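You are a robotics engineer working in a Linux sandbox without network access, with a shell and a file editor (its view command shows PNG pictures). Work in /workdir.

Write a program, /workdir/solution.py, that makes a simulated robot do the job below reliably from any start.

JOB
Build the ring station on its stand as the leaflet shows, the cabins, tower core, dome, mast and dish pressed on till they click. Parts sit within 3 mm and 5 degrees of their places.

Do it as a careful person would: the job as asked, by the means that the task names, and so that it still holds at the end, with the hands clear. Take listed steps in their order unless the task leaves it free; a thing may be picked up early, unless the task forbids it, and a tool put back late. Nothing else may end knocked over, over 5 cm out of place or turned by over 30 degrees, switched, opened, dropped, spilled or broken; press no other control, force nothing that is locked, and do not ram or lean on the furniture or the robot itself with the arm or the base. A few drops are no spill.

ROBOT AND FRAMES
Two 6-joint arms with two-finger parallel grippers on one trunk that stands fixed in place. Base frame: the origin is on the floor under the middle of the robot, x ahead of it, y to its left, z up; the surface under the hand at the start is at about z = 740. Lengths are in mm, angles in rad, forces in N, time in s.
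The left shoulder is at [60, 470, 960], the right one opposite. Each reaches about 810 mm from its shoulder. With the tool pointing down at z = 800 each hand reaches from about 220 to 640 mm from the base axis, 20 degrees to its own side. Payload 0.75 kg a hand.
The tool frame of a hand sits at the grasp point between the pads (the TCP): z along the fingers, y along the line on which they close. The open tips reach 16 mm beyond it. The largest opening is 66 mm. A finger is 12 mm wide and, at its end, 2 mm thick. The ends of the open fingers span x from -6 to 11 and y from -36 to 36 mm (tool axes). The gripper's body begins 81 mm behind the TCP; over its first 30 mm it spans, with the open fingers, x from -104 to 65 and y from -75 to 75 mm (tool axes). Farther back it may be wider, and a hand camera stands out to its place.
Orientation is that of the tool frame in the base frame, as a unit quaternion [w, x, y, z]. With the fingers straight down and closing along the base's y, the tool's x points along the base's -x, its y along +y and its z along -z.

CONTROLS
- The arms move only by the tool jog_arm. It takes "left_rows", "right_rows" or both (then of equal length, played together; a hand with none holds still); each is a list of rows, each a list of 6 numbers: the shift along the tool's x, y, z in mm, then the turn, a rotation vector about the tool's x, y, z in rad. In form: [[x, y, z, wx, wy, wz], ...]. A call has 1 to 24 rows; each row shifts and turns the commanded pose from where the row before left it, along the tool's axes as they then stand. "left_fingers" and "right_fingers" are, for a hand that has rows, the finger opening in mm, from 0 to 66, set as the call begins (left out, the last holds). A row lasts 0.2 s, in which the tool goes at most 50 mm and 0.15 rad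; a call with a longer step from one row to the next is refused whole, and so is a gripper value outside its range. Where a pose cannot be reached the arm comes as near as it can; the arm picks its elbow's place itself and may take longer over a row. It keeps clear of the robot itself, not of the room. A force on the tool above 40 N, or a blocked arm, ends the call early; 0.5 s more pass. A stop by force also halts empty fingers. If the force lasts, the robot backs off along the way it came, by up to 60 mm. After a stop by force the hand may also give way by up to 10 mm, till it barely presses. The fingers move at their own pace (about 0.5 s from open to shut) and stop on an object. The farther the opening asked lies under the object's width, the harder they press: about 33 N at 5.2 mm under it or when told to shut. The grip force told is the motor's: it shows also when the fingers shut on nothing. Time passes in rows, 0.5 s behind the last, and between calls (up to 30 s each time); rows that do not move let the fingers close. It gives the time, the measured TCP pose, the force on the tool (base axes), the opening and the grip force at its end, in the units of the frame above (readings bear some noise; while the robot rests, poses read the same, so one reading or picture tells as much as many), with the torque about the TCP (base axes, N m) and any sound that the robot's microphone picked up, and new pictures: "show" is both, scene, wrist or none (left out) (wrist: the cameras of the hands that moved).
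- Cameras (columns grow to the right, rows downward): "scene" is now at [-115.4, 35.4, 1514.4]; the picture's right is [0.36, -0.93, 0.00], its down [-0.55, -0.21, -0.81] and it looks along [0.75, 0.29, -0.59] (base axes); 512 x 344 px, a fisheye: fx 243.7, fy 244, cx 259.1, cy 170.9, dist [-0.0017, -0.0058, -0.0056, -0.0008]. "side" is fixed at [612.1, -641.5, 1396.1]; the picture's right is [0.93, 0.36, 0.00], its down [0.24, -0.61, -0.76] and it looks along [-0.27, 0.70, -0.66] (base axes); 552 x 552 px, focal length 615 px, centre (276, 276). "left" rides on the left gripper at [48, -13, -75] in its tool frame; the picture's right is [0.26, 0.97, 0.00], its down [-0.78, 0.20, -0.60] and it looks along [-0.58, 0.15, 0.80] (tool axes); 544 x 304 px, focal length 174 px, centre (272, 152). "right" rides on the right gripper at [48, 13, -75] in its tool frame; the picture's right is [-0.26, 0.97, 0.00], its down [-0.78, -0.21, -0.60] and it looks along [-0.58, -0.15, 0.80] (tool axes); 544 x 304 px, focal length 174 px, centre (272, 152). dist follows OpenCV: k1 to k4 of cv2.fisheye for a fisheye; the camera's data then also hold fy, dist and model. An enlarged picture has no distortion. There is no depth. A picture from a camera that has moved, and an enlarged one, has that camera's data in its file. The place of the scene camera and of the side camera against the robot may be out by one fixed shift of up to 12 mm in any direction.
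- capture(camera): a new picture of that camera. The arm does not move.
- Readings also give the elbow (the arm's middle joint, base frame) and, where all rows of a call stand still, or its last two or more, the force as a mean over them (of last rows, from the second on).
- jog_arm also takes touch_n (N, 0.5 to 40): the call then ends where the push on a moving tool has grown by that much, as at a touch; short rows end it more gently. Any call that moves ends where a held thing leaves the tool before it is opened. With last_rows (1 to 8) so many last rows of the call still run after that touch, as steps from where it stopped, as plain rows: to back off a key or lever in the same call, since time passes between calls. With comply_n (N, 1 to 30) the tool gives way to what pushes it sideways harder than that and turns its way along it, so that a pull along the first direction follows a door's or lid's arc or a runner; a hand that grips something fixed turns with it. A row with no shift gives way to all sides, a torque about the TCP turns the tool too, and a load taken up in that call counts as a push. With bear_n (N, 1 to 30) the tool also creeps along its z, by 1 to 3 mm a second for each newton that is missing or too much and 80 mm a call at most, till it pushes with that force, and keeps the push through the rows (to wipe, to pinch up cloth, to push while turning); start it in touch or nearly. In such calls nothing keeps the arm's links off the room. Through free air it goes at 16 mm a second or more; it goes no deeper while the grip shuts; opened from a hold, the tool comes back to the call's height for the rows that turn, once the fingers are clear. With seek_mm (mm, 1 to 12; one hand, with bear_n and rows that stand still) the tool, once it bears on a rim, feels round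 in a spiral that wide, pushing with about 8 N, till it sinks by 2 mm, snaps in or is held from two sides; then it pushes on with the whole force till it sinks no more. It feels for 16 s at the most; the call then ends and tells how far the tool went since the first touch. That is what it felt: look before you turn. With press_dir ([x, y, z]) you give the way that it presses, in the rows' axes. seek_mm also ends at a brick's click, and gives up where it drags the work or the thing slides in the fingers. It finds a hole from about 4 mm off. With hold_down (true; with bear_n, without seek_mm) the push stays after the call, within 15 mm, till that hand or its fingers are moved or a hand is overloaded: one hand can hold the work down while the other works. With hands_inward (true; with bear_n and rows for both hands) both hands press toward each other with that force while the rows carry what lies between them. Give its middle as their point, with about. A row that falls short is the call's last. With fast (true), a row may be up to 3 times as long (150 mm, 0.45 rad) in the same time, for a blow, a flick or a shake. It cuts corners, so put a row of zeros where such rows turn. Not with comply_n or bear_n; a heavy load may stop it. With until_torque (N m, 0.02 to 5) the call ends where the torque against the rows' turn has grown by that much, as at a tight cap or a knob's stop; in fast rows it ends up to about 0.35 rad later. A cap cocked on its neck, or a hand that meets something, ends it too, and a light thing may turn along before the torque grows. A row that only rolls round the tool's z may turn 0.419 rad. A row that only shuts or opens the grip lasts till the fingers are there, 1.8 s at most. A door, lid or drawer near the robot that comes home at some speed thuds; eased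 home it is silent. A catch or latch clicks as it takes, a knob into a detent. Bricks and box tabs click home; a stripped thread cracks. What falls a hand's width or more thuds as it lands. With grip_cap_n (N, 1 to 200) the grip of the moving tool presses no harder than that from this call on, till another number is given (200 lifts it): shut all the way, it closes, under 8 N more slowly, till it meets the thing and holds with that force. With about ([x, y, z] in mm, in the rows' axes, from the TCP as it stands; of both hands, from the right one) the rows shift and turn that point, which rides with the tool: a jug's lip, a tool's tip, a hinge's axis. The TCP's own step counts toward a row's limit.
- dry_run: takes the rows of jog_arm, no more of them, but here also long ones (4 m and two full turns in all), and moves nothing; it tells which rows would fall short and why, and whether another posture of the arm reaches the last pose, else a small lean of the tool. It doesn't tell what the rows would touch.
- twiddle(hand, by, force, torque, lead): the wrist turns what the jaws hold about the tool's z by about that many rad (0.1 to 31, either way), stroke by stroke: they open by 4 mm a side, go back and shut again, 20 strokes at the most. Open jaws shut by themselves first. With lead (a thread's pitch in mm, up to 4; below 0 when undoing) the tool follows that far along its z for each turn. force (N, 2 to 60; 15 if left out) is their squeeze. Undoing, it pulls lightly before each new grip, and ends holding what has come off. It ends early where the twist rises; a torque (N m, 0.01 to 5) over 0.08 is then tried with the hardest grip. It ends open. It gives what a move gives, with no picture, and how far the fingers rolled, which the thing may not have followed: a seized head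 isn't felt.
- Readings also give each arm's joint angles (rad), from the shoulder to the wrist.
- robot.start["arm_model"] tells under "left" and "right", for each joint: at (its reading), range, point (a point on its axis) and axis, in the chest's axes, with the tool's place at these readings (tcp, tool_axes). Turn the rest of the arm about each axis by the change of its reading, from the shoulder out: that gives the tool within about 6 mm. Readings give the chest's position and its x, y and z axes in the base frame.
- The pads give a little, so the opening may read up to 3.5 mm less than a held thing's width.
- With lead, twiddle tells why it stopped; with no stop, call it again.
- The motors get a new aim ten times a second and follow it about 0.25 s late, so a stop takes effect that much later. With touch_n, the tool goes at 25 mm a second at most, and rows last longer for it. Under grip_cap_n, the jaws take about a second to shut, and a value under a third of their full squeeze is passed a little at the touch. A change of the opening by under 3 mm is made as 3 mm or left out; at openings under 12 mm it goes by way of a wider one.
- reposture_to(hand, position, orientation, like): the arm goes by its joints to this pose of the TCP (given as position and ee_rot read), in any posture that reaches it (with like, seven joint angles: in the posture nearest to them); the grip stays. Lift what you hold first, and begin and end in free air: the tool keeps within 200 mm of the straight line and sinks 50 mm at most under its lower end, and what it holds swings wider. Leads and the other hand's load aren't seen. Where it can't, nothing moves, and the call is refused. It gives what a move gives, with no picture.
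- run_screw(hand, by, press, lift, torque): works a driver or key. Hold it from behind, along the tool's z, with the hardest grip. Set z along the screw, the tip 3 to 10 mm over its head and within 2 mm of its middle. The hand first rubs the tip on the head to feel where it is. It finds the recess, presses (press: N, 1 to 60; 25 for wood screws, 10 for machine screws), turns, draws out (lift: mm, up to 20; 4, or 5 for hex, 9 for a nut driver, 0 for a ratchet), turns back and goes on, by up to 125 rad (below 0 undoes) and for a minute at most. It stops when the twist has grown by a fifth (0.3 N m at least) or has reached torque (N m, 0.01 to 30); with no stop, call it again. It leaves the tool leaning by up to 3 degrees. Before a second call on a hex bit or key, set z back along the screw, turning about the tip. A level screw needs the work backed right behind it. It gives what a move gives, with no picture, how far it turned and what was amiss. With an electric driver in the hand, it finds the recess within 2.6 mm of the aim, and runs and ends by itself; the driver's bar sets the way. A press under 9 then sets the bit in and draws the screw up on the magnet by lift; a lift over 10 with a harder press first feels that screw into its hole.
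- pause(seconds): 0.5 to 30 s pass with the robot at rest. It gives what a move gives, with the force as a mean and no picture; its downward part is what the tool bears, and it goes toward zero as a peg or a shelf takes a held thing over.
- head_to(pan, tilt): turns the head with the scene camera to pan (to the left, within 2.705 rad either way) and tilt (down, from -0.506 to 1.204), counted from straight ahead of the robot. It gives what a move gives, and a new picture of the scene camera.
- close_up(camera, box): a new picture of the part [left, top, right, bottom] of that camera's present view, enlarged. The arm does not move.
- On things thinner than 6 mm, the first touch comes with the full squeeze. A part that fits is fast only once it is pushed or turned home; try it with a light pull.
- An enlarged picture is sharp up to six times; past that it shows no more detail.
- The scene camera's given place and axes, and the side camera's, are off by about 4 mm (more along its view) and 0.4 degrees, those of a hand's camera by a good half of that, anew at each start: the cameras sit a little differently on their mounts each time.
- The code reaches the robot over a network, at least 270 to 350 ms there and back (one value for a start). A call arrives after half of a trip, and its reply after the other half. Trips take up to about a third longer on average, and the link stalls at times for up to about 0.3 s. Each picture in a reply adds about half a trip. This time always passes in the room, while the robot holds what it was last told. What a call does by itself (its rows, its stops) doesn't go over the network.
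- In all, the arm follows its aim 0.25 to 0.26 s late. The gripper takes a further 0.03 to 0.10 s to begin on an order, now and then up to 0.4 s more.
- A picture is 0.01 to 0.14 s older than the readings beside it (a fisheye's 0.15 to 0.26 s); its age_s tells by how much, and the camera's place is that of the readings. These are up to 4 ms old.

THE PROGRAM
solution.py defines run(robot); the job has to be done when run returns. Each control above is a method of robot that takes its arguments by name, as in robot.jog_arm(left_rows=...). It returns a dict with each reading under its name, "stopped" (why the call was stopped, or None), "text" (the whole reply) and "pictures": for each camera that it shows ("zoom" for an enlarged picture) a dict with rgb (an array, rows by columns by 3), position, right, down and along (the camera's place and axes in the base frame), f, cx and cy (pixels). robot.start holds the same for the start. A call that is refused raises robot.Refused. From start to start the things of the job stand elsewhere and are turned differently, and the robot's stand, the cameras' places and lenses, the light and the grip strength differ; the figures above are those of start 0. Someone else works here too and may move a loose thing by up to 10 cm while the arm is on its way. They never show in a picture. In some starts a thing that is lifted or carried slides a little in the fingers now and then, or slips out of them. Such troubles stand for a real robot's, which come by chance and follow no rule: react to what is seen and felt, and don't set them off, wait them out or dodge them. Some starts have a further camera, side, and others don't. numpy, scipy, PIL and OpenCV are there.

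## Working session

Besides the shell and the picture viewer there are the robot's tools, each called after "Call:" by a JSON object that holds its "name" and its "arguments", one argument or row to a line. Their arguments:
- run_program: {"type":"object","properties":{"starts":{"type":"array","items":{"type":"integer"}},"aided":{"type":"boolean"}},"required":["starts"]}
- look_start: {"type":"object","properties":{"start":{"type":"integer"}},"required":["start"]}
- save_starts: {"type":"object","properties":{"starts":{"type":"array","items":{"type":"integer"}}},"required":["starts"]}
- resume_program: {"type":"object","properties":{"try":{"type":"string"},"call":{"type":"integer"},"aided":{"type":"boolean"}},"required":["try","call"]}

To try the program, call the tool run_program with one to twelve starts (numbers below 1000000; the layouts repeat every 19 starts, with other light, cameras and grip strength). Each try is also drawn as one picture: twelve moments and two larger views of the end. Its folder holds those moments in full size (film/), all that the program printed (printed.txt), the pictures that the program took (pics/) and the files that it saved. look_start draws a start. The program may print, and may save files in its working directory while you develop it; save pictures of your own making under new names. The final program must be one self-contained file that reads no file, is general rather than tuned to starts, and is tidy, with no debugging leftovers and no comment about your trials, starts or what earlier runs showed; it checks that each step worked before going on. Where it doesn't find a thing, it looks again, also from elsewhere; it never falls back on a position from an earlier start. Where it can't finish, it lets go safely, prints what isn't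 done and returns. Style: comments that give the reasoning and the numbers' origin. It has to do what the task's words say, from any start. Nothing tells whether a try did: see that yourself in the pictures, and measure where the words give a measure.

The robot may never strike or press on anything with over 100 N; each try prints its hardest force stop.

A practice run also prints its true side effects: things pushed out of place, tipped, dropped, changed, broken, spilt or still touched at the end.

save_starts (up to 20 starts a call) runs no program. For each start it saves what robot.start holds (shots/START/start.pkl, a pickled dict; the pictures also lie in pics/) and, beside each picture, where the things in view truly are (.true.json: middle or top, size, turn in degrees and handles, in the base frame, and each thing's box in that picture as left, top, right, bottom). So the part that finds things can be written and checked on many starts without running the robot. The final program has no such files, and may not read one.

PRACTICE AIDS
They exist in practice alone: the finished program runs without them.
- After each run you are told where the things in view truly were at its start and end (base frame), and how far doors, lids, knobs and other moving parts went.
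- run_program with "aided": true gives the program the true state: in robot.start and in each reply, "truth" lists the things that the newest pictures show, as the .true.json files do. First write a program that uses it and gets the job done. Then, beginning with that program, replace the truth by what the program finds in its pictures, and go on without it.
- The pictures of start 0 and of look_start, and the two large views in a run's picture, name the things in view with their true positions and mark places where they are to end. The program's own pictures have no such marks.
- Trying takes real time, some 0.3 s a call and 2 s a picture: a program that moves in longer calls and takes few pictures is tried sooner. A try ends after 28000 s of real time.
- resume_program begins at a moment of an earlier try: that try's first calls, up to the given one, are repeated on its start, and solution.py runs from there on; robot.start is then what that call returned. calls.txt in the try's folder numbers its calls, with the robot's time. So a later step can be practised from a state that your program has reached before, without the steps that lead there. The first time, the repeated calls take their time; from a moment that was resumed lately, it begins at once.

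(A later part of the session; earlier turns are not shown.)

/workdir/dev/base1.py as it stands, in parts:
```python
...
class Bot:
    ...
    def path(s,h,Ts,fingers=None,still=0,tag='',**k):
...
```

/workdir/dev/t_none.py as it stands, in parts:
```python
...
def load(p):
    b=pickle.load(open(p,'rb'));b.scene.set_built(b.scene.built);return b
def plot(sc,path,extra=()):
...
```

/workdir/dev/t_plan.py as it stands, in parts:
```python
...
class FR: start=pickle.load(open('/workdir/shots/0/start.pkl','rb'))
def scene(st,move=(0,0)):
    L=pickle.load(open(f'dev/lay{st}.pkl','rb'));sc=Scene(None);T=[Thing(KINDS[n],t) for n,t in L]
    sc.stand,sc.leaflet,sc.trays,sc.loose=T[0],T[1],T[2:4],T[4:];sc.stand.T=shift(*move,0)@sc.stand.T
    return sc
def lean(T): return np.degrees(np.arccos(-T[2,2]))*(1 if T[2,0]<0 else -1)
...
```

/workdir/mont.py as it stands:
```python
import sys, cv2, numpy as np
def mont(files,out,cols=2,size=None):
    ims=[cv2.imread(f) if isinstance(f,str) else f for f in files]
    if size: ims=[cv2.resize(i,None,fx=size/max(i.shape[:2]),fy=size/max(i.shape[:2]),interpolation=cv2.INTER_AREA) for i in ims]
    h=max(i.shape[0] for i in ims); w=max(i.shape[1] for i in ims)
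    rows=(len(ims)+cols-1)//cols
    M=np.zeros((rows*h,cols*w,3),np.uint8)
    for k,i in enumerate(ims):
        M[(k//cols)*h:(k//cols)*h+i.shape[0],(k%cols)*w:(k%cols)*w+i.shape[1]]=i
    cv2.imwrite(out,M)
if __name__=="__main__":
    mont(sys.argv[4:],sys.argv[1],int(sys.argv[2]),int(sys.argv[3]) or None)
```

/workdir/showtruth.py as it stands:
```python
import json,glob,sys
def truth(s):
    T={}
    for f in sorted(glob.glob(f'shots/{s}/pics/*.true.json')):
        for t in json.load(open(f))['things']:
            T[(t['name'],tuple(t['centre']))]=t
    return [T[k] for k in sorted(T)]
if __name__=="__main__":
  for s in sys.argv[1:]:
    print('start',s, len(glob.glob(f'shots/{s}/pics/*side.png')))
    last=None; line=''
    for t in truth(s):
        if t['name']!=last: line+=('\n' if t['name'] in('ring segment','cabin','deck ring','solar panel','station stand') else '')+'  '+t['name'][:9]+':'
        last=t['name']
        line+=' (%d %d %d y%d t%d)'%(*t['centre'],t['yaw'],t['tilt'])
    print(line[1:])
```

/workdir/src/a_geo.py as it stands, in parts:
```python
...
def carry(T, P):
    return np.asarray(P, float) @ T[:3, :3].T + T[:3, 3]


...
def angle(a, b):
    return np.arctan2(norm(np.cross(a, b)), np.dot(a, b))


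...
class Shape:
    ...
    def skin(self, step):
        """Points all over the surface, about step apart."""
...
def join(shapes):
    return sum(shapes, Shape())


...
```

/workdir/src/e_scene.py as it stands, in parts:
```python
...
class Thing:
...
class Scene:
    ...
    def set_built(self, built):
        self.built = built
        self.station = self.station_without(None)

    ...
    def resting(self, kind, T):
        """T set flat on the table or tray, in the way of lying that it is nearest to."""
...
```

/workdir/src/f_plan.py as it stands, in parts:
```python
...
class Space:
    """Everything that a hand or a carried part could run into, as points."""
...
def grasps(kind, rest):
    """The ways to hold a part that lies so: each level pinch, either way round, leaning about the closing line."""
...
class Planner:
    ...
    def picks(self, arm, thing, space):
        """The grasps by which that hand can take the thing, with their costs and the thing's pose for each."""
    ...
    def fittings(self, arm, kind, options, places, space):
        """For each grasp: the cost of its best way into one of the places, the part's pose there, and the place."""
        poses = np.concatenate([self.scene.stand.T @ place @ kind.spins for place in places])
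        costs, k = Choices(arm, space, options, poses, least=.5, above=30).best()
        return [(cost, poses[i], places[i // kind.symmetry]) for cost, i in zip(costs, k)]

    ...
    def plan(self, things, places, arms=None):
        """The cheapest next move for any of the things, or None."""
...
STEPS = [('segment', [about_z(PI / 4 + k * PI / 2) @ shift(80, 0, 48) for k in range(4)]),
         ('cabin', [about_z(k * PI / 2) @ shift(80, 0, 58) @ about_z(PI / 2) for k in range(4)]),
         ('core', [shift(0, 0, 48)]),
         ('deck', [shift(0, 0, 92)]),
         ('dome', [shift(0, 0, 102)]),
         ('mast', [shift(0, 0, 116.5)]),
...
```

View /tmp/m.png

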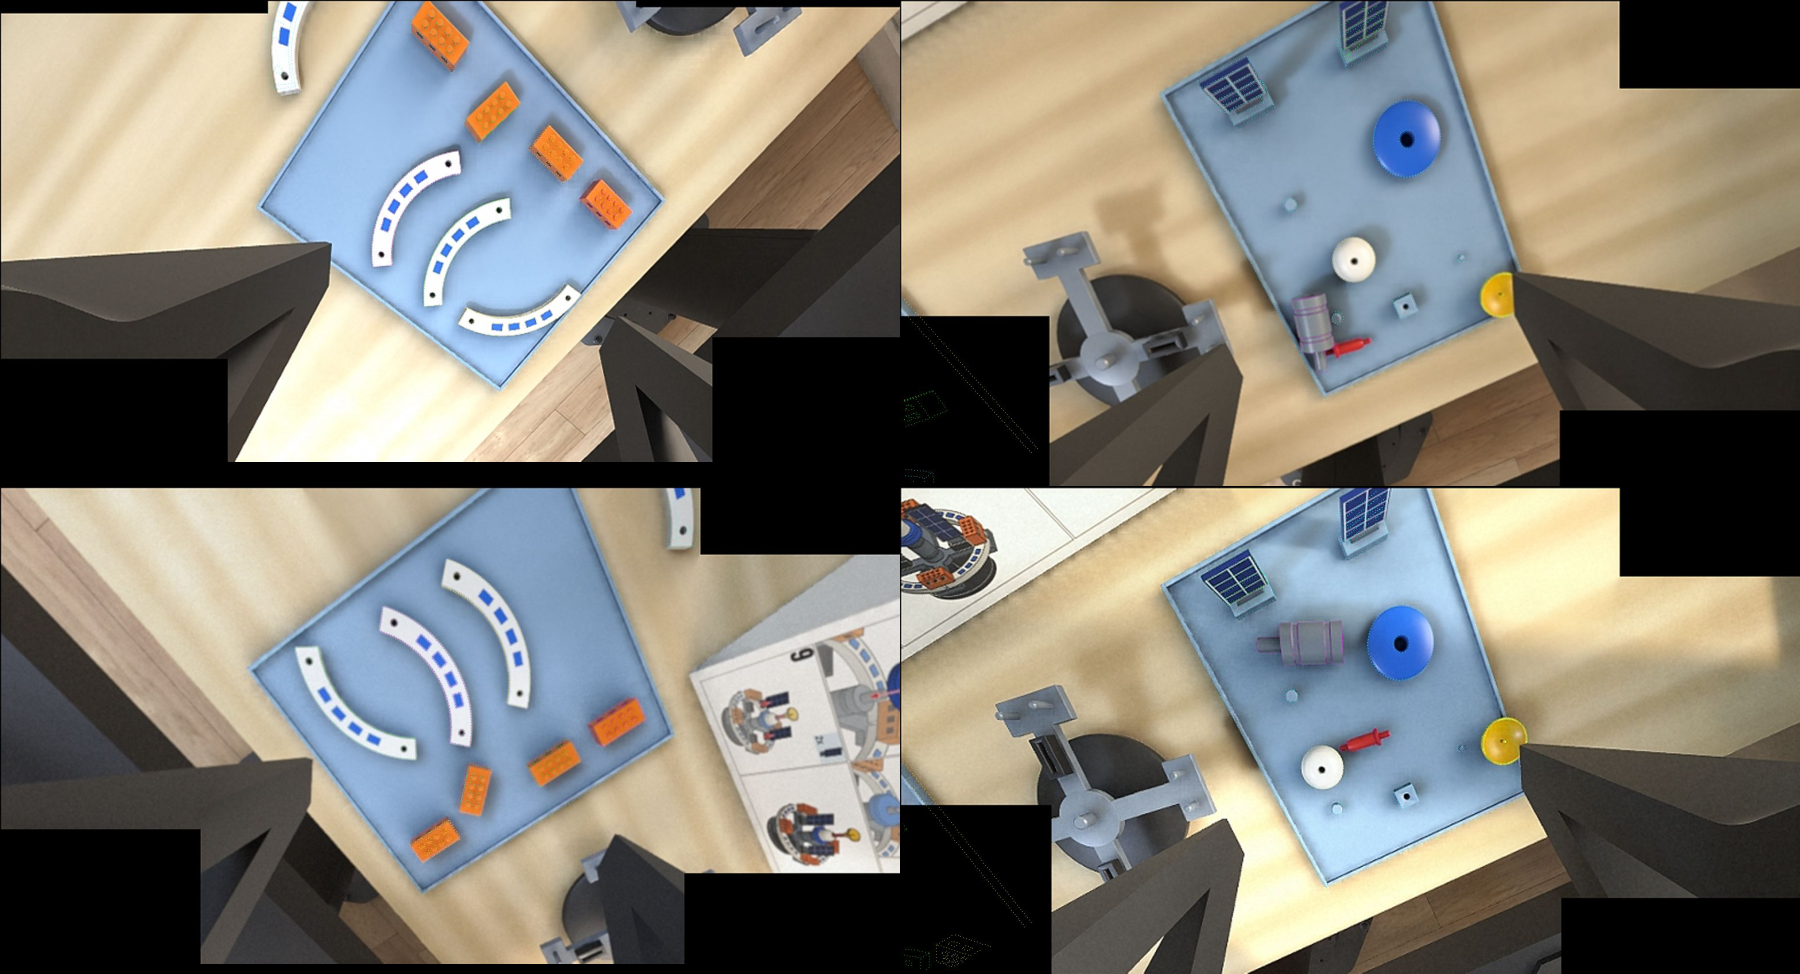

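```bash
cd /workdir; cat dev/t_none.py dev/dv.py | head -70; cat > /tmp/a.py <<'E'
import sys; sys.path[:0]=['/workdir/src','/workdir/dev']
import devrun,pickle,glob
from h_build import *
np.set_printoptions(precision=1,suppress=True)
for s in (1,4,6,7,3,8):
    f=sorted(glob.glob(f'/workdir/runs/024_start{s}/ck*.pkl'))[-1]
    b=pickle.load(open(f,'rb'))
    print(s,b.scene.stand.T[:3,3],'; '.join(f"{t.kind.name[:4]} {t.centre} {np.degrees(angle(t.T[:3,2],UP)):.0f}" for t in b.scene.loose))
E
python3 /tmp/a.py
```

```text
from dv import *
import devrun
from h_build import *
from t_plan import lean
def load(p):
    b=pickle.load(open(p,'rb'));b.scene.set_built(b.scene.built);return b
def plot(sc,path,extra=()):
    I=np.full((900,1300,3),255,np.uint8)
    def px(P): return np.c_[(450-P[:,1])*1.3,(800-P[:,0])*1.3].astype(int)
    sp=Space(sc);P=sp.P[np.argsort(sp.P[:,2])]
    for (u,v),z in zip(px(P),P[:,2]):
        k=min(1,(z-740)/90);cv2.circle(I,(int(u),int(v)),1,(int(255*(1-k)),120,int(255*k)),-1)
    for t in sc.loose: cv2.putText(I,t.kind.name,tuple(map(int,px(t.centre[None])[0])),0,.5,(0,0,0))
    for P in extra:
        for u,v in px(P): cv2.circle(I,(int(u),int(v)),2,(0,160,0),-1)
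    cv2.imwrite(path,I[100:760,100:1300])
if __name__=='__main__':
    b=load(sys.argv[1]);sc=b.scene;kind,places=b.open_step();P=b.planner
    print([(t.kind.name,t.centre.round(),round(t.merit,2)) for t in sc.loose])
    for t in sc.loose:
        if t.kind is kind:
            sp=Space(sc,t);print('rest',kind.lying(t.T)[0],t.T[:3,2])
            for a in b.arms:
                pk=P.picks(a,t,sp);print(a.name,len(pk),[(round(c,1),int(lean(s@g.G))) for c,g,s in pk[:12]])
                if pk: print('  fit',[round(f[0],1) for f in P.fittings(a,kind,[p[1] for p in pk],places,sp)][:12])
    plot(sc,'/tmp/p.png')
import sys,pickle,time,os
os.environ.setdefault('OMP_NUM_THREADS','1');os.environ.setdefault('OPENBLAS_NUM_THREADS','1')
sys.path[:0]=['/workdir/src','/workdir']
from c_vis import *
import mont
np.set_printoptions(precision=2,suppress=True,linewidth=200)
NAME={'station stand':'stand','ring segment':'segment','cabin':'cabin','tower core':'core','deck ring':'deck','dome':'dome','mast':'mast','radar dish':'dish','solar panel':'panel'}
def draw(view,items,up=1,most=900):
    I=cv2.resize(view.rgb[...,::-1],None,fx=up,fy=up,interpolation=cv2.INTER_CUBIC).copy()
    for k,(shape,T) in enumerate(items):
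        c=Contour(shape,T,view,most)
        for x,y in (c.u+.5)*up: I[int(y),int(x)]=[(0,255,0),(255,0,255),(0,255,255),(255,255,0)][k%4]
    return I
def nominal(h):
    sg=1 if h=='right' else -1
    R=np.array([[-.257*sg,-.776,-.576],[.966,-.206*sg,-.153*sg],[0,-.596,.803]]);return pose(Rotation.from_matrix(R).as_matrix(),[47.65,12.7*sg,-74.8])
def truth_poses(t):
    k=NAME[t['name']];y=rad(t['yaw']);c=shift(*t['centre'])
    if k=='stand': return [shift(*t['centre'][:2],740)@about_z(y)]
    if k=='segment': return [c@about_z(y+np.pi/2)@shift(8,0,-5)]
    if k=='cabin': return [c@about_z(y+np.pi/2)@shift(0,0,-9)]
    h=t['size'][2]
    if t['tilt']>30: return [c@about_z(y+j*np.pi/12)@about_y(rad(t['tilt']))@shift(0,0,-h/2) for j in (range(24) if k=='mast' else (0,6,12,18))]
    return [c@about_z(y)@shift(0,0,-h/2)]
def compare(things,TT,off=(0,0,0)):
    out=[]
    for t in TT:
        k=NAME[t['name']];c=np.array(t['centre'])
        C=[x for x in things if x.kind.name==k]
        if k=='stand': continue
        if not C: out.append(k+' MISSING');continue
        x=min(C,key=lambda x:norm(x.centre-c));d=x.centre+off-c;tilt=np.degrees(np.arccos(x.T[2,2]))
        out.append('%s %.2f d%.0f z%.0f t%.0f%s'%(k[:3],getattr(x,'merit',0),norm(d[:2]),d[2],tilt-t['tilt'],' BAD' if norm(d)>7 or abs(tilt-t['tilt'])>15 else ''))
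    return '|'.join(out)
1 [434.4 -15.1 740. ] cabi [466.9 183.9 754.4] 1; cabi [341.  165.6 754.1] 0; cabi [532.  174.  755.2] 2; segm [414.6 282.4 748.9] 2; segm [472.4 284.9 749.8] 2; segm [330.  289.2 750. ] 5; segm [622.7 229.1 744. ] 2; deck [ 479.7 -291.9  748.5] 1; dish [ 342.  -318.7  754.7] 9; mast [ 354.5 -182.6  749.5] 93; dome [ 418.4 -219.1  756.3] 7; pane [ 548.  -195.9  783.5] 1; pane [ 545.7 -284.3  784.1] 1; core [ 377.5 -163.9  760.7] 83
4 [ 405.1 -161.7  740. ] cabi [485.4  13.7 754.2] 2; cabi [292.8  16.2 755.7] 14; cabi [349.6  34.9 752.4] 6; segm [302.4 145.3 750.8] 6; segm [373.9 130.7 751. ] 1; segm [432.5 129.5 750.4] 6; segm [594.1 156.5 743.8] 2; deck [ 417.9 -429.4  748.8] 1; dish [ 317.9 -476.3  755.6] 11; mast [ 365.8 -374.3  753.3] 84; dome [ 362.1 -334.4  755.8] 10; pane [ 492.  -431.2  784.4] 5; pane [ 492.2 -341.9  783.3] 1; core [ 448.4 -360.1  757.8] 91
6 [430.5 -68.8 740. ] cabi [557.  110.5 755.4] 1; cabi [429.3 108.8 755.6] 9; cabi [365.  108.4 757. ] 14; segm [502.  224.5 749.5] 8; segm [385.1 223.9 750.6] 2; segm [559.4 224.7 750.5] 2; segm [443.4 224.2 750.1] 2; deck [ 477.2 -336.5  750.1] 1; dish [ 352.8 -328.6  758.3] 7; mast [ 572.2 -178.4  744.1] 100; dome [ 407.  -251.3  756.3] 11; pane [ 564.2 -248.1  784.8] 6; pane [ 555.6 -342.9  784.6] 2; core [ 488.2 -214.6  758.6] 90
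7 [499.6 -61.7 740. ] cabi [596.9 115.6 753.8] 3; cabi [556.7 177.8 753.4] 6; cabi [405.1 114.8 753.6] 3; segm [425.2 228.6 749.7] 1; segm [483.  229.  749.5] 1; segm [581.8 258.3 749.7] 1; segm [715.2 268.3 745.7] 0; deck [ 545.2 -301.5  749. ] 2; dish [ 363.2 -265.5  747.3] 3; mast [ 626.4 -177.9  740.1] 113; dome [ 439.3 -209.9  753.4] 17; pane [ 600.6 -242.9  783.8] 2; pane [ 598.7 -331.   784.3] 2; core [ 552.5 -229.   756.8] 92
3 [362.8 -15.1 740. ] cabi [361.  164.2 753.5] 2; cabi [424.8 165.  754.8] 1; cabi [489.3 163.  753.5] 12; cabi [297.5 163.9 753.8] 1; segm [375.1 278.1 749.3] 1; segm [454.8 292.  749.1] 2; segm [299.8 314.8 748.7] 7; segm [568.6 304.8 743.2] 2; deck [ 414.7 -273.4  748.1] 0; dish [ 348.8 -272.2  751.6] 5; mast [ 411.7 -216.3  749.3] 100; dome [ 299.2 -341.8  755. ] 24; pane [ 493.8 -202.8  785.3] 7; pane [ 490.5 -293.8  783.7] 2; core [ 376.8 -183.7  757.3] 93
8 [397.5 -61.4 740. ] cabi [435.4 107.6 756.7] 0; cabi [500.1 104.6 757.7] 17; cabi [280.8 133.7 755.4] 3; segm [329.9 223.1 750.2] 3; segm [388.3 222.  750.3] 1; segm [446.4 221.  750.2] 3; segm [614.8 253.  743.4] 1; deck [ 407.3 -343.6  748.1] 1; dish [ 436.7 -265.   756.8] 4; mast [ 300.6 -381.2  748. ] 100; dome [ 351.8 -308.3  757.9] 3; pane [ 490.5 -250.9  784.8] 8; pane [ 485.5 -346.4  784.3] 2; core [ 367.  -250.5  758.2] 92
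```

```bash
cd /workdir; cat dev/t_plan.py dev/fake.py; ls dev/*.pkl; ls runs | tr '\n' ' '; df -h /workdir | tail -1
```

```text
from dv import *
from f_plan import *
import showtruth; os.chdir('/workdir')
class FR: start=pickle.load(open('/workdir/shots/0/start.pkl','rb'))
def scene(st,move=(0,0)):
    L=pickle.load(open(f'dev/lay{st}.pkl','rb'));sc=Scene(None);T=[Thing(KINDS[n],t) for n,t in L]
    sc.stand,sc.leaflet,sc.trays,sc.loose=T[0],T[1],T[2:4],T[4:];sc.stand.T=shift(*move,0)@sc.stand.T
    return sc
def lean(T): return np.degrees(np.arccos(-T[2,2]))*(1 if T[2,0]<0 else -1)
if __name__=='__main__':
  arms=[Arm(FR,'left'),Arm(FR,'right')]
  for st in map(int,sys.argv[1:]):
    sc=scene(st);P=Planner(sc,arms);t0=time.time();out=[]
    for name,places in STEPS:
        places=list(places);n=0
        while places and n<12:
            n+=1
            p=P.plan([t for t in sc.loose if t.kind.name==name],places)
            if p is None: out.append(name+' NONE');break
            out.append('%s%s %.1f %d/%d%s'%(p.arm.name[0].upper(),name[:3],p.cost,lean(p.source@p.grasp.G),lean(p.target@p.grasp.G),'' if p.place is not None else '>(%d,%d)'%tuple(p.target[:2,3])))
            if p.place is None: p.thing.T=p.target
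            else:
                sc.loose.remove(p.thing);sc.set_built(sc.built+[Thing(p.thing.kind,p.place)]);places=[x for x in places if x is not p.place]
    print(st,sc.stand.T[:2,3].round(),'%.0fs'%(time.time()-t0),' | '.join(out),flush=True)
"""dev only: a crude stand-in for the robot that catches Python errors. No physics; Fit is replaced by the identity."""
from dv import *
import devrun, h_build, g_job, e_scene, c_vis, d_arm
from h_build import *
from t_plan import scene, FR
class F:
    Refused=ValueError
    def __init__(s):
        s.start=FR.start;s.A={n:Arm(FR,n) for n in('left','right')};s.T={n:a.forward(a.q) for n,a in s.A.items()};s.o=dict(left=66,right=66);s.t=0;s.b=None
    def rep(s):
        r=dict(stopped=None,text='heard: snap' if np.random.rand()<.1 else '',time_s=s.t)
        for n,a in s.A.items():
            q=a.inverse(s.T[n]);q=q+a.lag(q).mean(0)
            r.update({n+'_joint angles':np.insert(q,2,0),n+'_position':a.forward(q)[:3,3],n+'_opening':s.o[n],n+'_wrist_force':[0,0,0],n+'_wrist_torque':[0,0,0],n+'_gripper_force':0})
        return r
    def jog_arm(s,**k):
        for n in s.A:
            rows=k.get(n+'_rows',[]);assert len(rows)<=24
            for row in rows:
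                assert norm(row[:3])<=50 and norm(row[3:])<=.15,row
                s.T[n]=nudge(s.T[n],row);s.t+=.2
            if n+'_fingers' in k: s.o[n]=k[n+'_fingers'] or s.o[n]-2*PLAY
        s.t+=.85;return s.rep()
    def reposture_to(s,hand,position,orientation,like):
        s.T[hand]=pose(Rotation.from_quat(np.roll(orientation,-1)).as_matrix(),position);s.t+=1.05;return s.rep()
    def pause(s,seconds): return s.rep()
    def close_up(s,camera,box):
        a=s.A[camera];q=a.inverse(s.T[camera]);C=a.forward(q+a.lag(q).mean(0))@a.eye_read;s.t+=.5;k=544/(box[2]-box[0])
        return dict(pictures=dict(zoom=dict(rgb=np.zeros((304,544,3),np.uint8),f=174*k,cx=(272-box[0])*k,cy=(152-box[1])*k,right=C[:3,0],down=C[:3,1],along=C[:3,2],position=C[:3,3])),text='')
def init(self,shape,views,prior,cov,start=None,first=0):
    self.T,self.cov,self.match,self.rim,self.count,self.score=prior,cov/100,.9,.9,200,1
Fit.__init__=init;c_vis.sweep=lambda shape,T,view,reach:(1,T)
def survey(self,*a): pass
st=int(sys.argv[1])
def first(self):
    s=scene(st);self.stand,self.leaflet,self.trays,self.loose=s.stand,s.leaflet,s.trays,s.loose
Scene.first_survey=first;Scene.find_parts=survey;Scene.survey=survey;Scene.stand_seen=lambda s:s.stand.T
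os.system('rm -rf /tmp/fake;mkdir /tmp/fake');sc=scene(st);scene=lambda st:sc;os.chdir('/tmp/fake');devrun.KEEP=False;devrun.draw=lambda *a:np.zeros((2,2,3),np.uint8)
sys.path.insert(0,'/workdir');import solution
devrun.run(F(),hook=solution.hook if len(sys.argv)>3 else None,stop=lambda b,n:len(b.scene.built)>=int(sys.argv[2]))
dev/lay0.pkl
dev/lay1.pkl
dev/lay2.pkl
dev/lay3.pkl
dev/lay4.pkl
dev/lay5.pkl
dev/lay6.pkl
dev/lay7.pkl
dev/lay8.pkl
dev/lay9.pkl
002_start0 003_start0 004_start0 005_start1 005_start4 005_start8 006_start0 006_start3 006_start8 007_start0 007_start1 007_start2 007_start3 007_start4 007_start5 007_start6 007_start7 007_start8 007_start9 008_start1 009_start1 010_start2 011_start2 012_start2 013_start0 014_start3 014_start4 015_start0 016_start0 017_start0 017_start3 017_start6 017_start8 018_start8 019_start8 020_start8 021_start8 022_start2 022_start4 022_start5 022_start6 022_start8 022_start9 023_start5 024_start1 024_start3 024_start4 024_start6 024_start7 024_start8 /dev/vda        252G  3.4G   78G   5% /
```

```bash
cd /workdir; cat > /tmp/a.py <<'E'
import sys; sys.path[:0]=['/workdir/src','/workdir/dev']
import devrun,pickle,glob
from h_build import *
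for s in (1,4,6,7,3,8):
    fs=sorted(glob.glob(f'/workdir/runs/024_start{s}/ck*.pkl'))
    a,b=[pickle.load(open(f,'rb')) for f in fs];sc=b.scene
    lost=[t for t in a.scene.loose if t.kind.name=='cabin' and not any(u.kind is t.kind and norm(u.centre-t.centre)<20 for u in sc.loose)]
    T=[sc.stand,sc.leaflet]+sc.trays
    pickle.dump([(t.kind.name,t.T) for t in T]+[(t.kind.name,sc.resting(t.kind,t.T)) for t in sc.loose+lost],open(f'dev/lay{s}.pkl','wb'))
E
python3 /tmp/a.py; cd dev; (python3 t_plan.py 0 1 2 3 4 > /tmp/p1.txt &  python3 t_plan.py 5 6 7 8 9 > /tmp/p2.txt; wait); cat /tmp/p1.txt /tmp/p2.txt
```

```text
0 [431.  -8.] 28s Lseg 0.6 -6/-7 | Lseg 1.6 -13/-14 | Lseg 1.7 -21/-21 | Lseg 10.0 -14/-14>(340,50) | Rseg 3.5 7/7 | Lcab 0.3 -12/-14 | Lcab 0.4 -12/-14 | Lcab 3.0 -35/-35 | Lcab 3.3 -36/-35 | Rcor 11.2 -20/69>(430,-300) | Rcor 0.4 -14/-14 | Rdec 1.8 -12/-14 | Rdom 1.7 -12/-14 | Rmas 4.2 15/-75 | Rdis 0.4 -20/-21 | Rpan 0.4 -14/-14 | Rpan 5.4 -46/-49
1 [434. -15.] 22s Lseg 0.5 -7/-7 | Lseg 1.2 -21/-21 | Lseg 1.4 -20/-21 | segment NONE | Lcab 0.3 -14/-14 | Lcab 0.4 -13/-14 | Lcab 3.7 -35/-35 | Lcab 4.2 -42/-42 | Rcor 5.8 21/-69 | Rdec 0.4 -14/-14 | Rdom 1.6 -21/-21 | Rmas 4.6 20/-75 | Rdis 0.5 -21/-21 | Rpan 0.4 -14/-14 | Rpan 5.5 -49/-49
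2 [506. -56.] 24s Lseg 2.2 -28/-27 | Lseg 2.9 -28/-27 | Lseg 3.9 -34/-35 | Lseg 6.6 -9/-7>(400,20) | Rseg 1.2 -21/-21 | Lcab 1.3 -29/-27 | Lcab 1.6 -29/-27 | Rcab 4.8 -41/-42 | Lcab 8.7 -8/-7>(400,120) | Rcab 3.6 -35/-35 | Rcor 11.9 -21/69>(460,-270) | Rcor 0.5 -21/-21 | Rdec 0.8 -21/-21 | Rdom 1.7 -15/-21 | Rmas 4.1 13/-75 | Rdis 0.7 -20/-21 | Rpan 0.5 -14/-14 | Rpan 5.3 -47/-49
3 [363. -15.] 24s Lseg 0.6 -7/-7 | Lseg 1.0 -13/-14 | Lseg 4.9 7/7 | Lseg 18.9 49/49>(480,-30) | Rseg 4.2 -7/-7 | Lcab 0.4 -7/-7 | Lcab 1.3 -35/-35 | Lcab 1.7 -27/-27 | Lcab 7.3 -20/-21>(490,240) | Lcab 2.0 -21/-21 | Rcor 5.6 27/-62 | Rdec 0.5 -14/-14 | Rdom 3.5 -35/-35 | Rmas 18.9 -28/-27>(419,-281) | Rmas 4.0 34/-61 | Rdis 0.4 -14/-14 | Rpan 0.4 -14/-14 | Rpan 1.3 -14/-14
4 [ 405. -162.] 20s Rseg 2.2 -35/-35 | Rseg 3.6 -35/-35 | Rseg 6.3 -35/-35 | Lseg 7.7 -21/-21>(347,-94) | Rseg 0.8 -14/-14 | Rcab 0.9 -21/-21 | Rcab 1.3 7/7 | Rcab 1.4 -14/-14 | Lcab 2.4 -35/-35 | core NONE | Rdec 0.5 -14/-14 | Rdom 1.3 0/0 | Rmas 3.7 27/-68 | Rdis 0.4 -13/-14 | Rpan 0.4 -14/-14 | Rpan 0.5 -7/-7
5 [ 526. -150.] 21s Rseg 2.4 -28/-28 | Rseg 6.1 -35/-35 | Lseg 6.3 -6/-7>(360,60) | Rseg 1.1 -14/-14 | Lseg 26.9 -34/-35>(361,122) | Rseg 12.5 42/42 | Rcab 0.8 -22/-21 | Rcab 1.0 -5/-7 | Rcab 2.3 -35/-35 | Rcab 9.1 -27/-35 | Rcor 4.5 27/-62 | Rdec 0.5 -14/-14 | Rdom 1.6 -9/-7 | Rmas 10.7 -19/-14>(370,-170) | Rmas 3.8 34/-61 | Rdis 0.4 -12/-14 | Rpan 0.4 -14/-14 | Rpan 2.3 -14/-14
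6 [430. -69.] 31s Lseg 0.9 -14/-14 | Lseg 1.4 -21/-21 | Lseg 2.9 -28/-27 | Lseg 7.5 0/0>(370,20) | Rseg 1.7 0/0 | Lcab 0.4 -21/-21 | Lcab 0.5 -13/-14 | Lcab 7.8 -21/-21>(370,120) | Rcab 2.4 -27/-27 | Lcab 7.7 -7/-7>(370,120) | Rcab 2.5 -27/-27 | Rcor 9.2 14/-76 | Rdec 0.4 -14/-14 | Rdom 1.3 0/0 | Rmas 9.6 14/14>(449,-348) | Rmas 3.8 34/-61 | Rdis 0.4 -14/-14 | Rpan 0.4 -14/-14 | Rpan 1.2 -14/-14
7 [500. -62.] 20s Lseg 2.2 -28/-27 | Lseg 2.8 -35/-35 | Lseg 3.1 -28/-27 | Lseg 20.8 -35/-35>(408,2) | Rseg 5.0 -14/-14 | Lcab 1.3 -27/-27 | Lcab 1.5 -28/-27 | Lcab 5.6 -7/-7>(400,30) | Rcab 0.7 -14/-14 | Lcab 8.2 -14/-14>(400,120) | Rcab 2.5 -35/-35 | Rcor 3.9 28/-62 | Rdec 0.5 -14/-14 | Rdom 1.7 -14/-14 | mast NONE | Rdis 0.4 -21/-21 | Rpan 0.4 -14/-14 | Rpan 4.8 -49/-49
8 [398. -61.] 25s Lseg 0.6 -7/-7 | Lseg 1.2 -13/-14 | Lseg 5.2 -13/-14 | segment NONE | Lcab 0.3 -14/-14 | Lcab 2.0 -13/-14 | Lcab 5.9 -13/-14>(310,30) | Rcab 0.4 -14/-14 | Lcab 9.0 -28/-27>(370,120) | Rcab 3.0 -27/-27 | Rcor 3.6 34/-55 | Rdec 0.5 -14/-14 | Rdom 1.3 0/0 | Rmas 4.5 27/-68 | Rdis 0.4 -14/-14 | Rpan 0.4 -14/-14 | Rpan 0.6 -7/-7
9 [423. -66.] 20s Lseg 1.0 -13/-14 | Lseg 2.7 -27/-28 | Lseg 7.1 -35/-35 | Lseg 6.6 -14/-14>(335,22) | Rseg 0.7 -7/-7 | Lcab 0.4 -14/-14 | Lcab 0.4 -13/-14 | Lcab 5.8 5/0>(340,30) | Rcab 0.5 -14/-14 | Lcab 7.2 -32/-35>(310,30) | Rcab 0.4 -14/-14 | Rcor 5.5 13/-62 | Rdec 0.5 -6/-7 | Rdom 3.1 -1/-21 | Rmas 10.5 0/6>(349,-264) | Rmas 4.0 34/-61 | Rdis 0.4 -16/-14 | Rpan 0.5 -8/-7 | Rpan 0.9 -7/-7
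```

```bash
cd /workdir/dev; cat t_none2.py; cat > /workdir/dev/t_fail.py <<'E'
from t_plan import *
from t_none import plot
arms=[Arm(FR,'left'),Arm(FR,'right')]
for st in map(int,sys.argv[1:]):
    sc=scene(st);P=Planner(sc,arms)
    for name,places in STEPS:
        places=list(places);n=0
        while places and n<12:
            n+=1
            things=[t for t in sc.loose if t.kind.name==name]
            p=P.plan(things,places)
            if p is None:
                kind=KINDS[name];print(st,name)
                pickle.dump((sc,things,places),open(f'/tmp/fail{st}.pkl','wb'))
                for t in things:
                    sp=Space(sc,t)
                    for a in arms:
                        pk=P.picks(a,t,sp);print(' ',a.name,len(pk),[(round(c,1),int(lean(s@g.G))) for c,g,s in pk[:12]])
                        if pk: print('    fit',[round(f[0],1) for f in P.fittings(a,kind,[p[1] for p in pk],places,sp)][:12])
                        o=grasps(kind,0);print('    any fit',sorted((round(f[0],1),int(lean(f[1]@g.G))) for f,g in zip(P.fittings(a,kind,o,places,sp),o))[:8])
                plot(sc,f'/tmp/p{st}.png',[carry(sc.stand.T@p,kind.skin[::20]) for p in places]);break
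            if p.place is None: p.thing.T=p.target
            else:
                sc.loose.remove(p.thing);sc.set_built(sc.built+[Thing(p.thing.kind,p.place)]);places=[x for x in places if x is not p.place]
        if p is None: break
E
(python3 t_fail.py 1 4 | sed 's/np.float64//g' > /tmp/p1.txt &  python3 t_fail.py 7 8| sed 's/np.float64//g' > /tmp/p2.txt; wait); cat /tmp/p1.txt /tmp/p2.txt; cd ..; python3 mont.py /tmp/m.png 2 800 /tmp/p1.png /tmp/p8.png /tmp/p4.png /tmp/p7.png
```

```text
from t_none import *
from t_plan import scene,FR
arms=[Arm(FR,'left'),Arm(FR,'right')]
for st in map(int,sys.argv[1:]):
    sc=scene(st);P=Planner(sc,arms)
    for name,places in STEPS:
        places=list(places);n=0
        while places and n<12:
            n+=1
            things=[t for t in sc.loose if t.kind.name==name]
            p=P.plan(things,places)
            if p is None:
                pickle.dump((sc,name,places),open(f'/tmp/none_{st}_{name}.pkl','wb'));plot(sc,f'/tmp/none_{st}_{name}.png')
                t=things[0];sp=Space(sc,t);print(st,name,t.centre.round(),'places',[carry(sc.stand.T,x[:3,3]).round() for x in places])
                for a in arms:
                    pk=P.picks(a,t,sp);print(' ',a.name,len(pk),[(round(float(c),1),int(lean(s@g.G))) for c,g,s in pk[:8]])
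                    opts=grasps(t.kind,0);print('   fit',sorted([(round(float(f[0]+g.cost),1),int(lean(f[1]@g.G))) for f,g in zip(P.fittings(a,t.kind,opts,places,sp),opts)])[:5])
                print('  spots',len(P.spots(t.kind,0,sp))//24)
                sc.loose.remove(t);sc.set_built(sc.built+[Thing(t.kind,places[0])]);places=places[1:];continue
            if p.place is None: p.thing.T=p.target
            else:
                sc.loose.remove(p.thing);sc.set_built(sc.built+[Thing(p.thing.kind,p.place)]);places=[x for x in places if x is not p.place]
1 segment
  left 41 [((1.1), -14), ((1.1), -21), ((1.3), -21), ((1.3), -27), ((1.5), -14), ((1.6), 14), ((1.7), -7), ((1.7), -27), ((1.8), 21), ((1.8), -21), ((1.8), 14), ((1.9), -35)]
    fit [(inf), (inf), (inf), (inf), (inf), (inf), (inf), (inf), (inf), (inf), (inf), (inf)]
    any fit [((inf), -42), ((inf), -42), ((inf), -42), ((inf), -42), ((inf), -42), ((inf), -42), ((inf), -42), ((inf), -42)]
  right 0 []
    any fit [((0.1), -21), ((0.1), -21), ((0.1), -14), ((0.2), -27), ((0.2), -27), ((0.2), -27), ((0.2), -14), ((0.3), -7)]
4 core
  left 0 []
    any fit [((1.1), -48), ((1.2), -48), ((1.3), -48), ((1.5), -55), ((1.6), -55), ((1.8), -55), ((2.2), -62), ((2.2), -62)]
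7 mast
  left 0 []
    any fit [((0.7), -46), ((0.7), -46), ((1.3), -54), ((1.3), -54), ((2.0), -61), ((2.0), -61), ((2.7), -68), ((2.7), -68)]
  right 0 []
    any fit [((0.9), -46), ((0.9), -46), ((1.3), -54), ((1.3), -54), ((1.9), -61), ((1.9), -61), ((2.5), -68), ((2.5), -68)]
8 segment
  left 40 [((1.7), -13), ((1.8), -20), ((2.0), -20), ((2.0), -27), ((2.2), -27), ((2.3), 13), ((2.4), 20), ((2.5), -13), ((2.5), -34), ((2.6), -6), ((2.7), 20), ((2.8), -34)]
    fit [(inf), (inf), (inf), (inf), (inf), (inf), (inf), (inf), (inf), (inf), (inf), (inf)]
    any fit [((inf), -42), ((inf), -42), ((inf), -42), ((inf), -42), ((inf), -42), ((inf), -42), ((inf), -42), ((inf), -42)]
  right 0 []
    any fit [((0.1), -21), ((0.1), -21), ((0.1), -21), ((0.1), -14), ((0.2), -27), ((0.2), -21), ((0.2), -14), ((0.2), -14)]/workdir/dev/t_plan.py:9: RuntimeWarning: invalid value encountered in arccos
  def lean(T): return np.degrees(np.arccos(-T[2,2]))*(1 if T[2,0]<0 else -1)
Traceback (most recent call last):
  File "/workdir/dev/t_fail.py", line 18, in <module>
    pk=P.picks(a,t,sp);print(' ',a.name,len(pk),[(round(c,1),int(lean(s@g.G))) for c,g,s in pk[:12]])
                                                             ~~~^^^^^^^^^^^^^
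ValueError: cannot convert float NaN to integer
[ WARN:0@0.022] global loadsave.cpp:275 findDecoder imread_('/tmp/p4.png'): can't open/read file: check file path/integrity
Traceback (most recent call last):
  File "/workdir/mont.py", line 12, in <module>
    mont(sys.argv[4:],sys.argv[1],int(sys.argv[2]),int(sys.argv[3]) or None)
    ~~~~^^^^^^^^^^^^^^^^^^^^^^^^^^^^^^^^^^^^^^^^^^^^^^^^^^^^^^^^^^^^^^^^^^^^
  File "/workdir/mont.py", line 4, in mont
    if size: ims=[cv2.resize(i,None,fx=size/max(i.shape[:2]),fy=size/max(i.shape[:2]),interpolation=cv2.INTER_AREA) for i in ims]
                                                ^^^^^^^
AttributeError: 'NoneType' object has no attribute 'shape'
```

View /tmp/m.png

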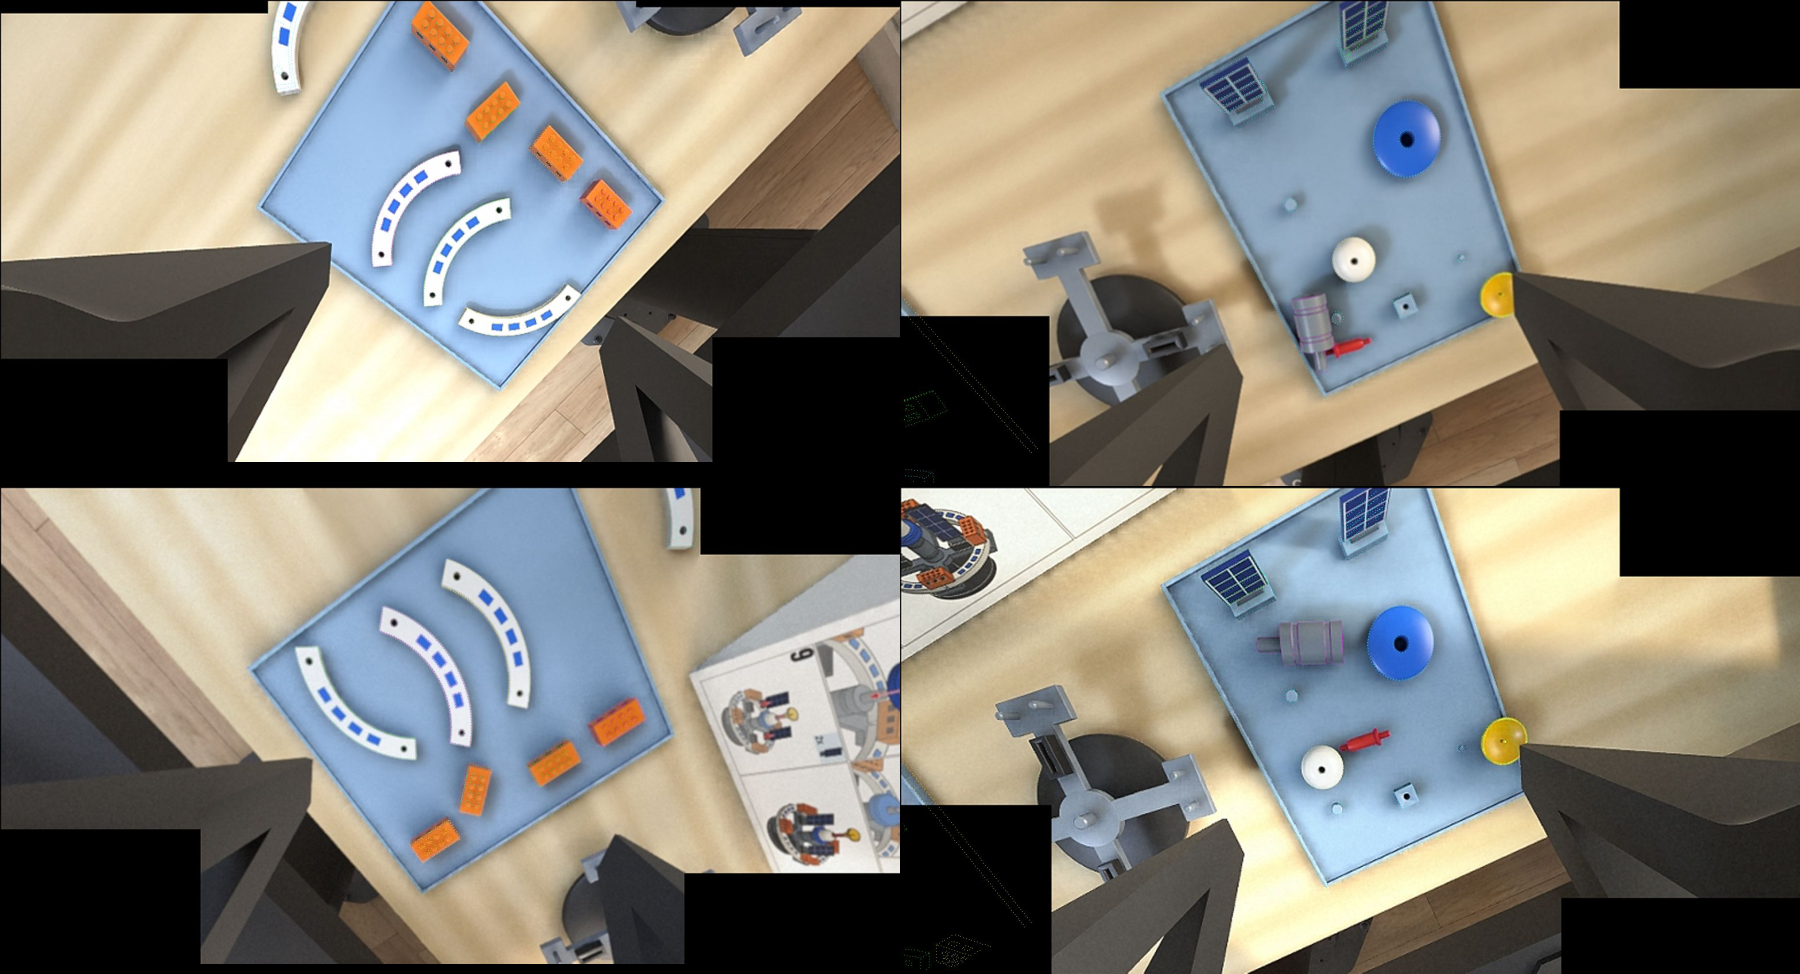

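```bash
cd /workdir/dev; sed -i 's/np.arccos(-T\[2,2\])/np.arccos(min(1,-T[2,2]))/' t_plan.py; python3 t_fail.py 4 | sed 's/np.float64//g'; cd ..; python3 mont.py /tmp/m.png 2 800 /tmp/p1.png /tmp/p8.png /tmp/p4.png /tmp/p7.png;  python3 mont.py /tmp/m2.png 2 800 runs/024_start7/dbg/0080_scan.jpg runs/024_start3/dbg/0081_scan.jpg
```

```text
4 core
  left 0 []
    any fit [((1.1), -48), ((1.2), -48), ((1.3), -48), ((1.5), -55), ((1.6), -55), ((1.8), -55), ((2.2), -62), ((2.2), -62)]
  right 20 [((0.2), -6), ((0.3), 0), ((0.3), -13), ((0.3), 0), ((0.5), 6), ((0.5), -20), ((0.7), 13), ((0.9), -27), ((1.1), 20), ((1.3), -13), ((1.5), -20), ((1.7), 27)]
    fit [(inf), (inf), (inf), (inf), (inf), (inf), (inf), (inf), (inf), (inf), (inf), (inf)]
    any fit [((0.5), -41), ((0.5), -41), ((0.5), -41), ((0.8), -48), ((0.8), -48), ((0.8), -48), ((1.3), -55), ((1.3), -55)]
```

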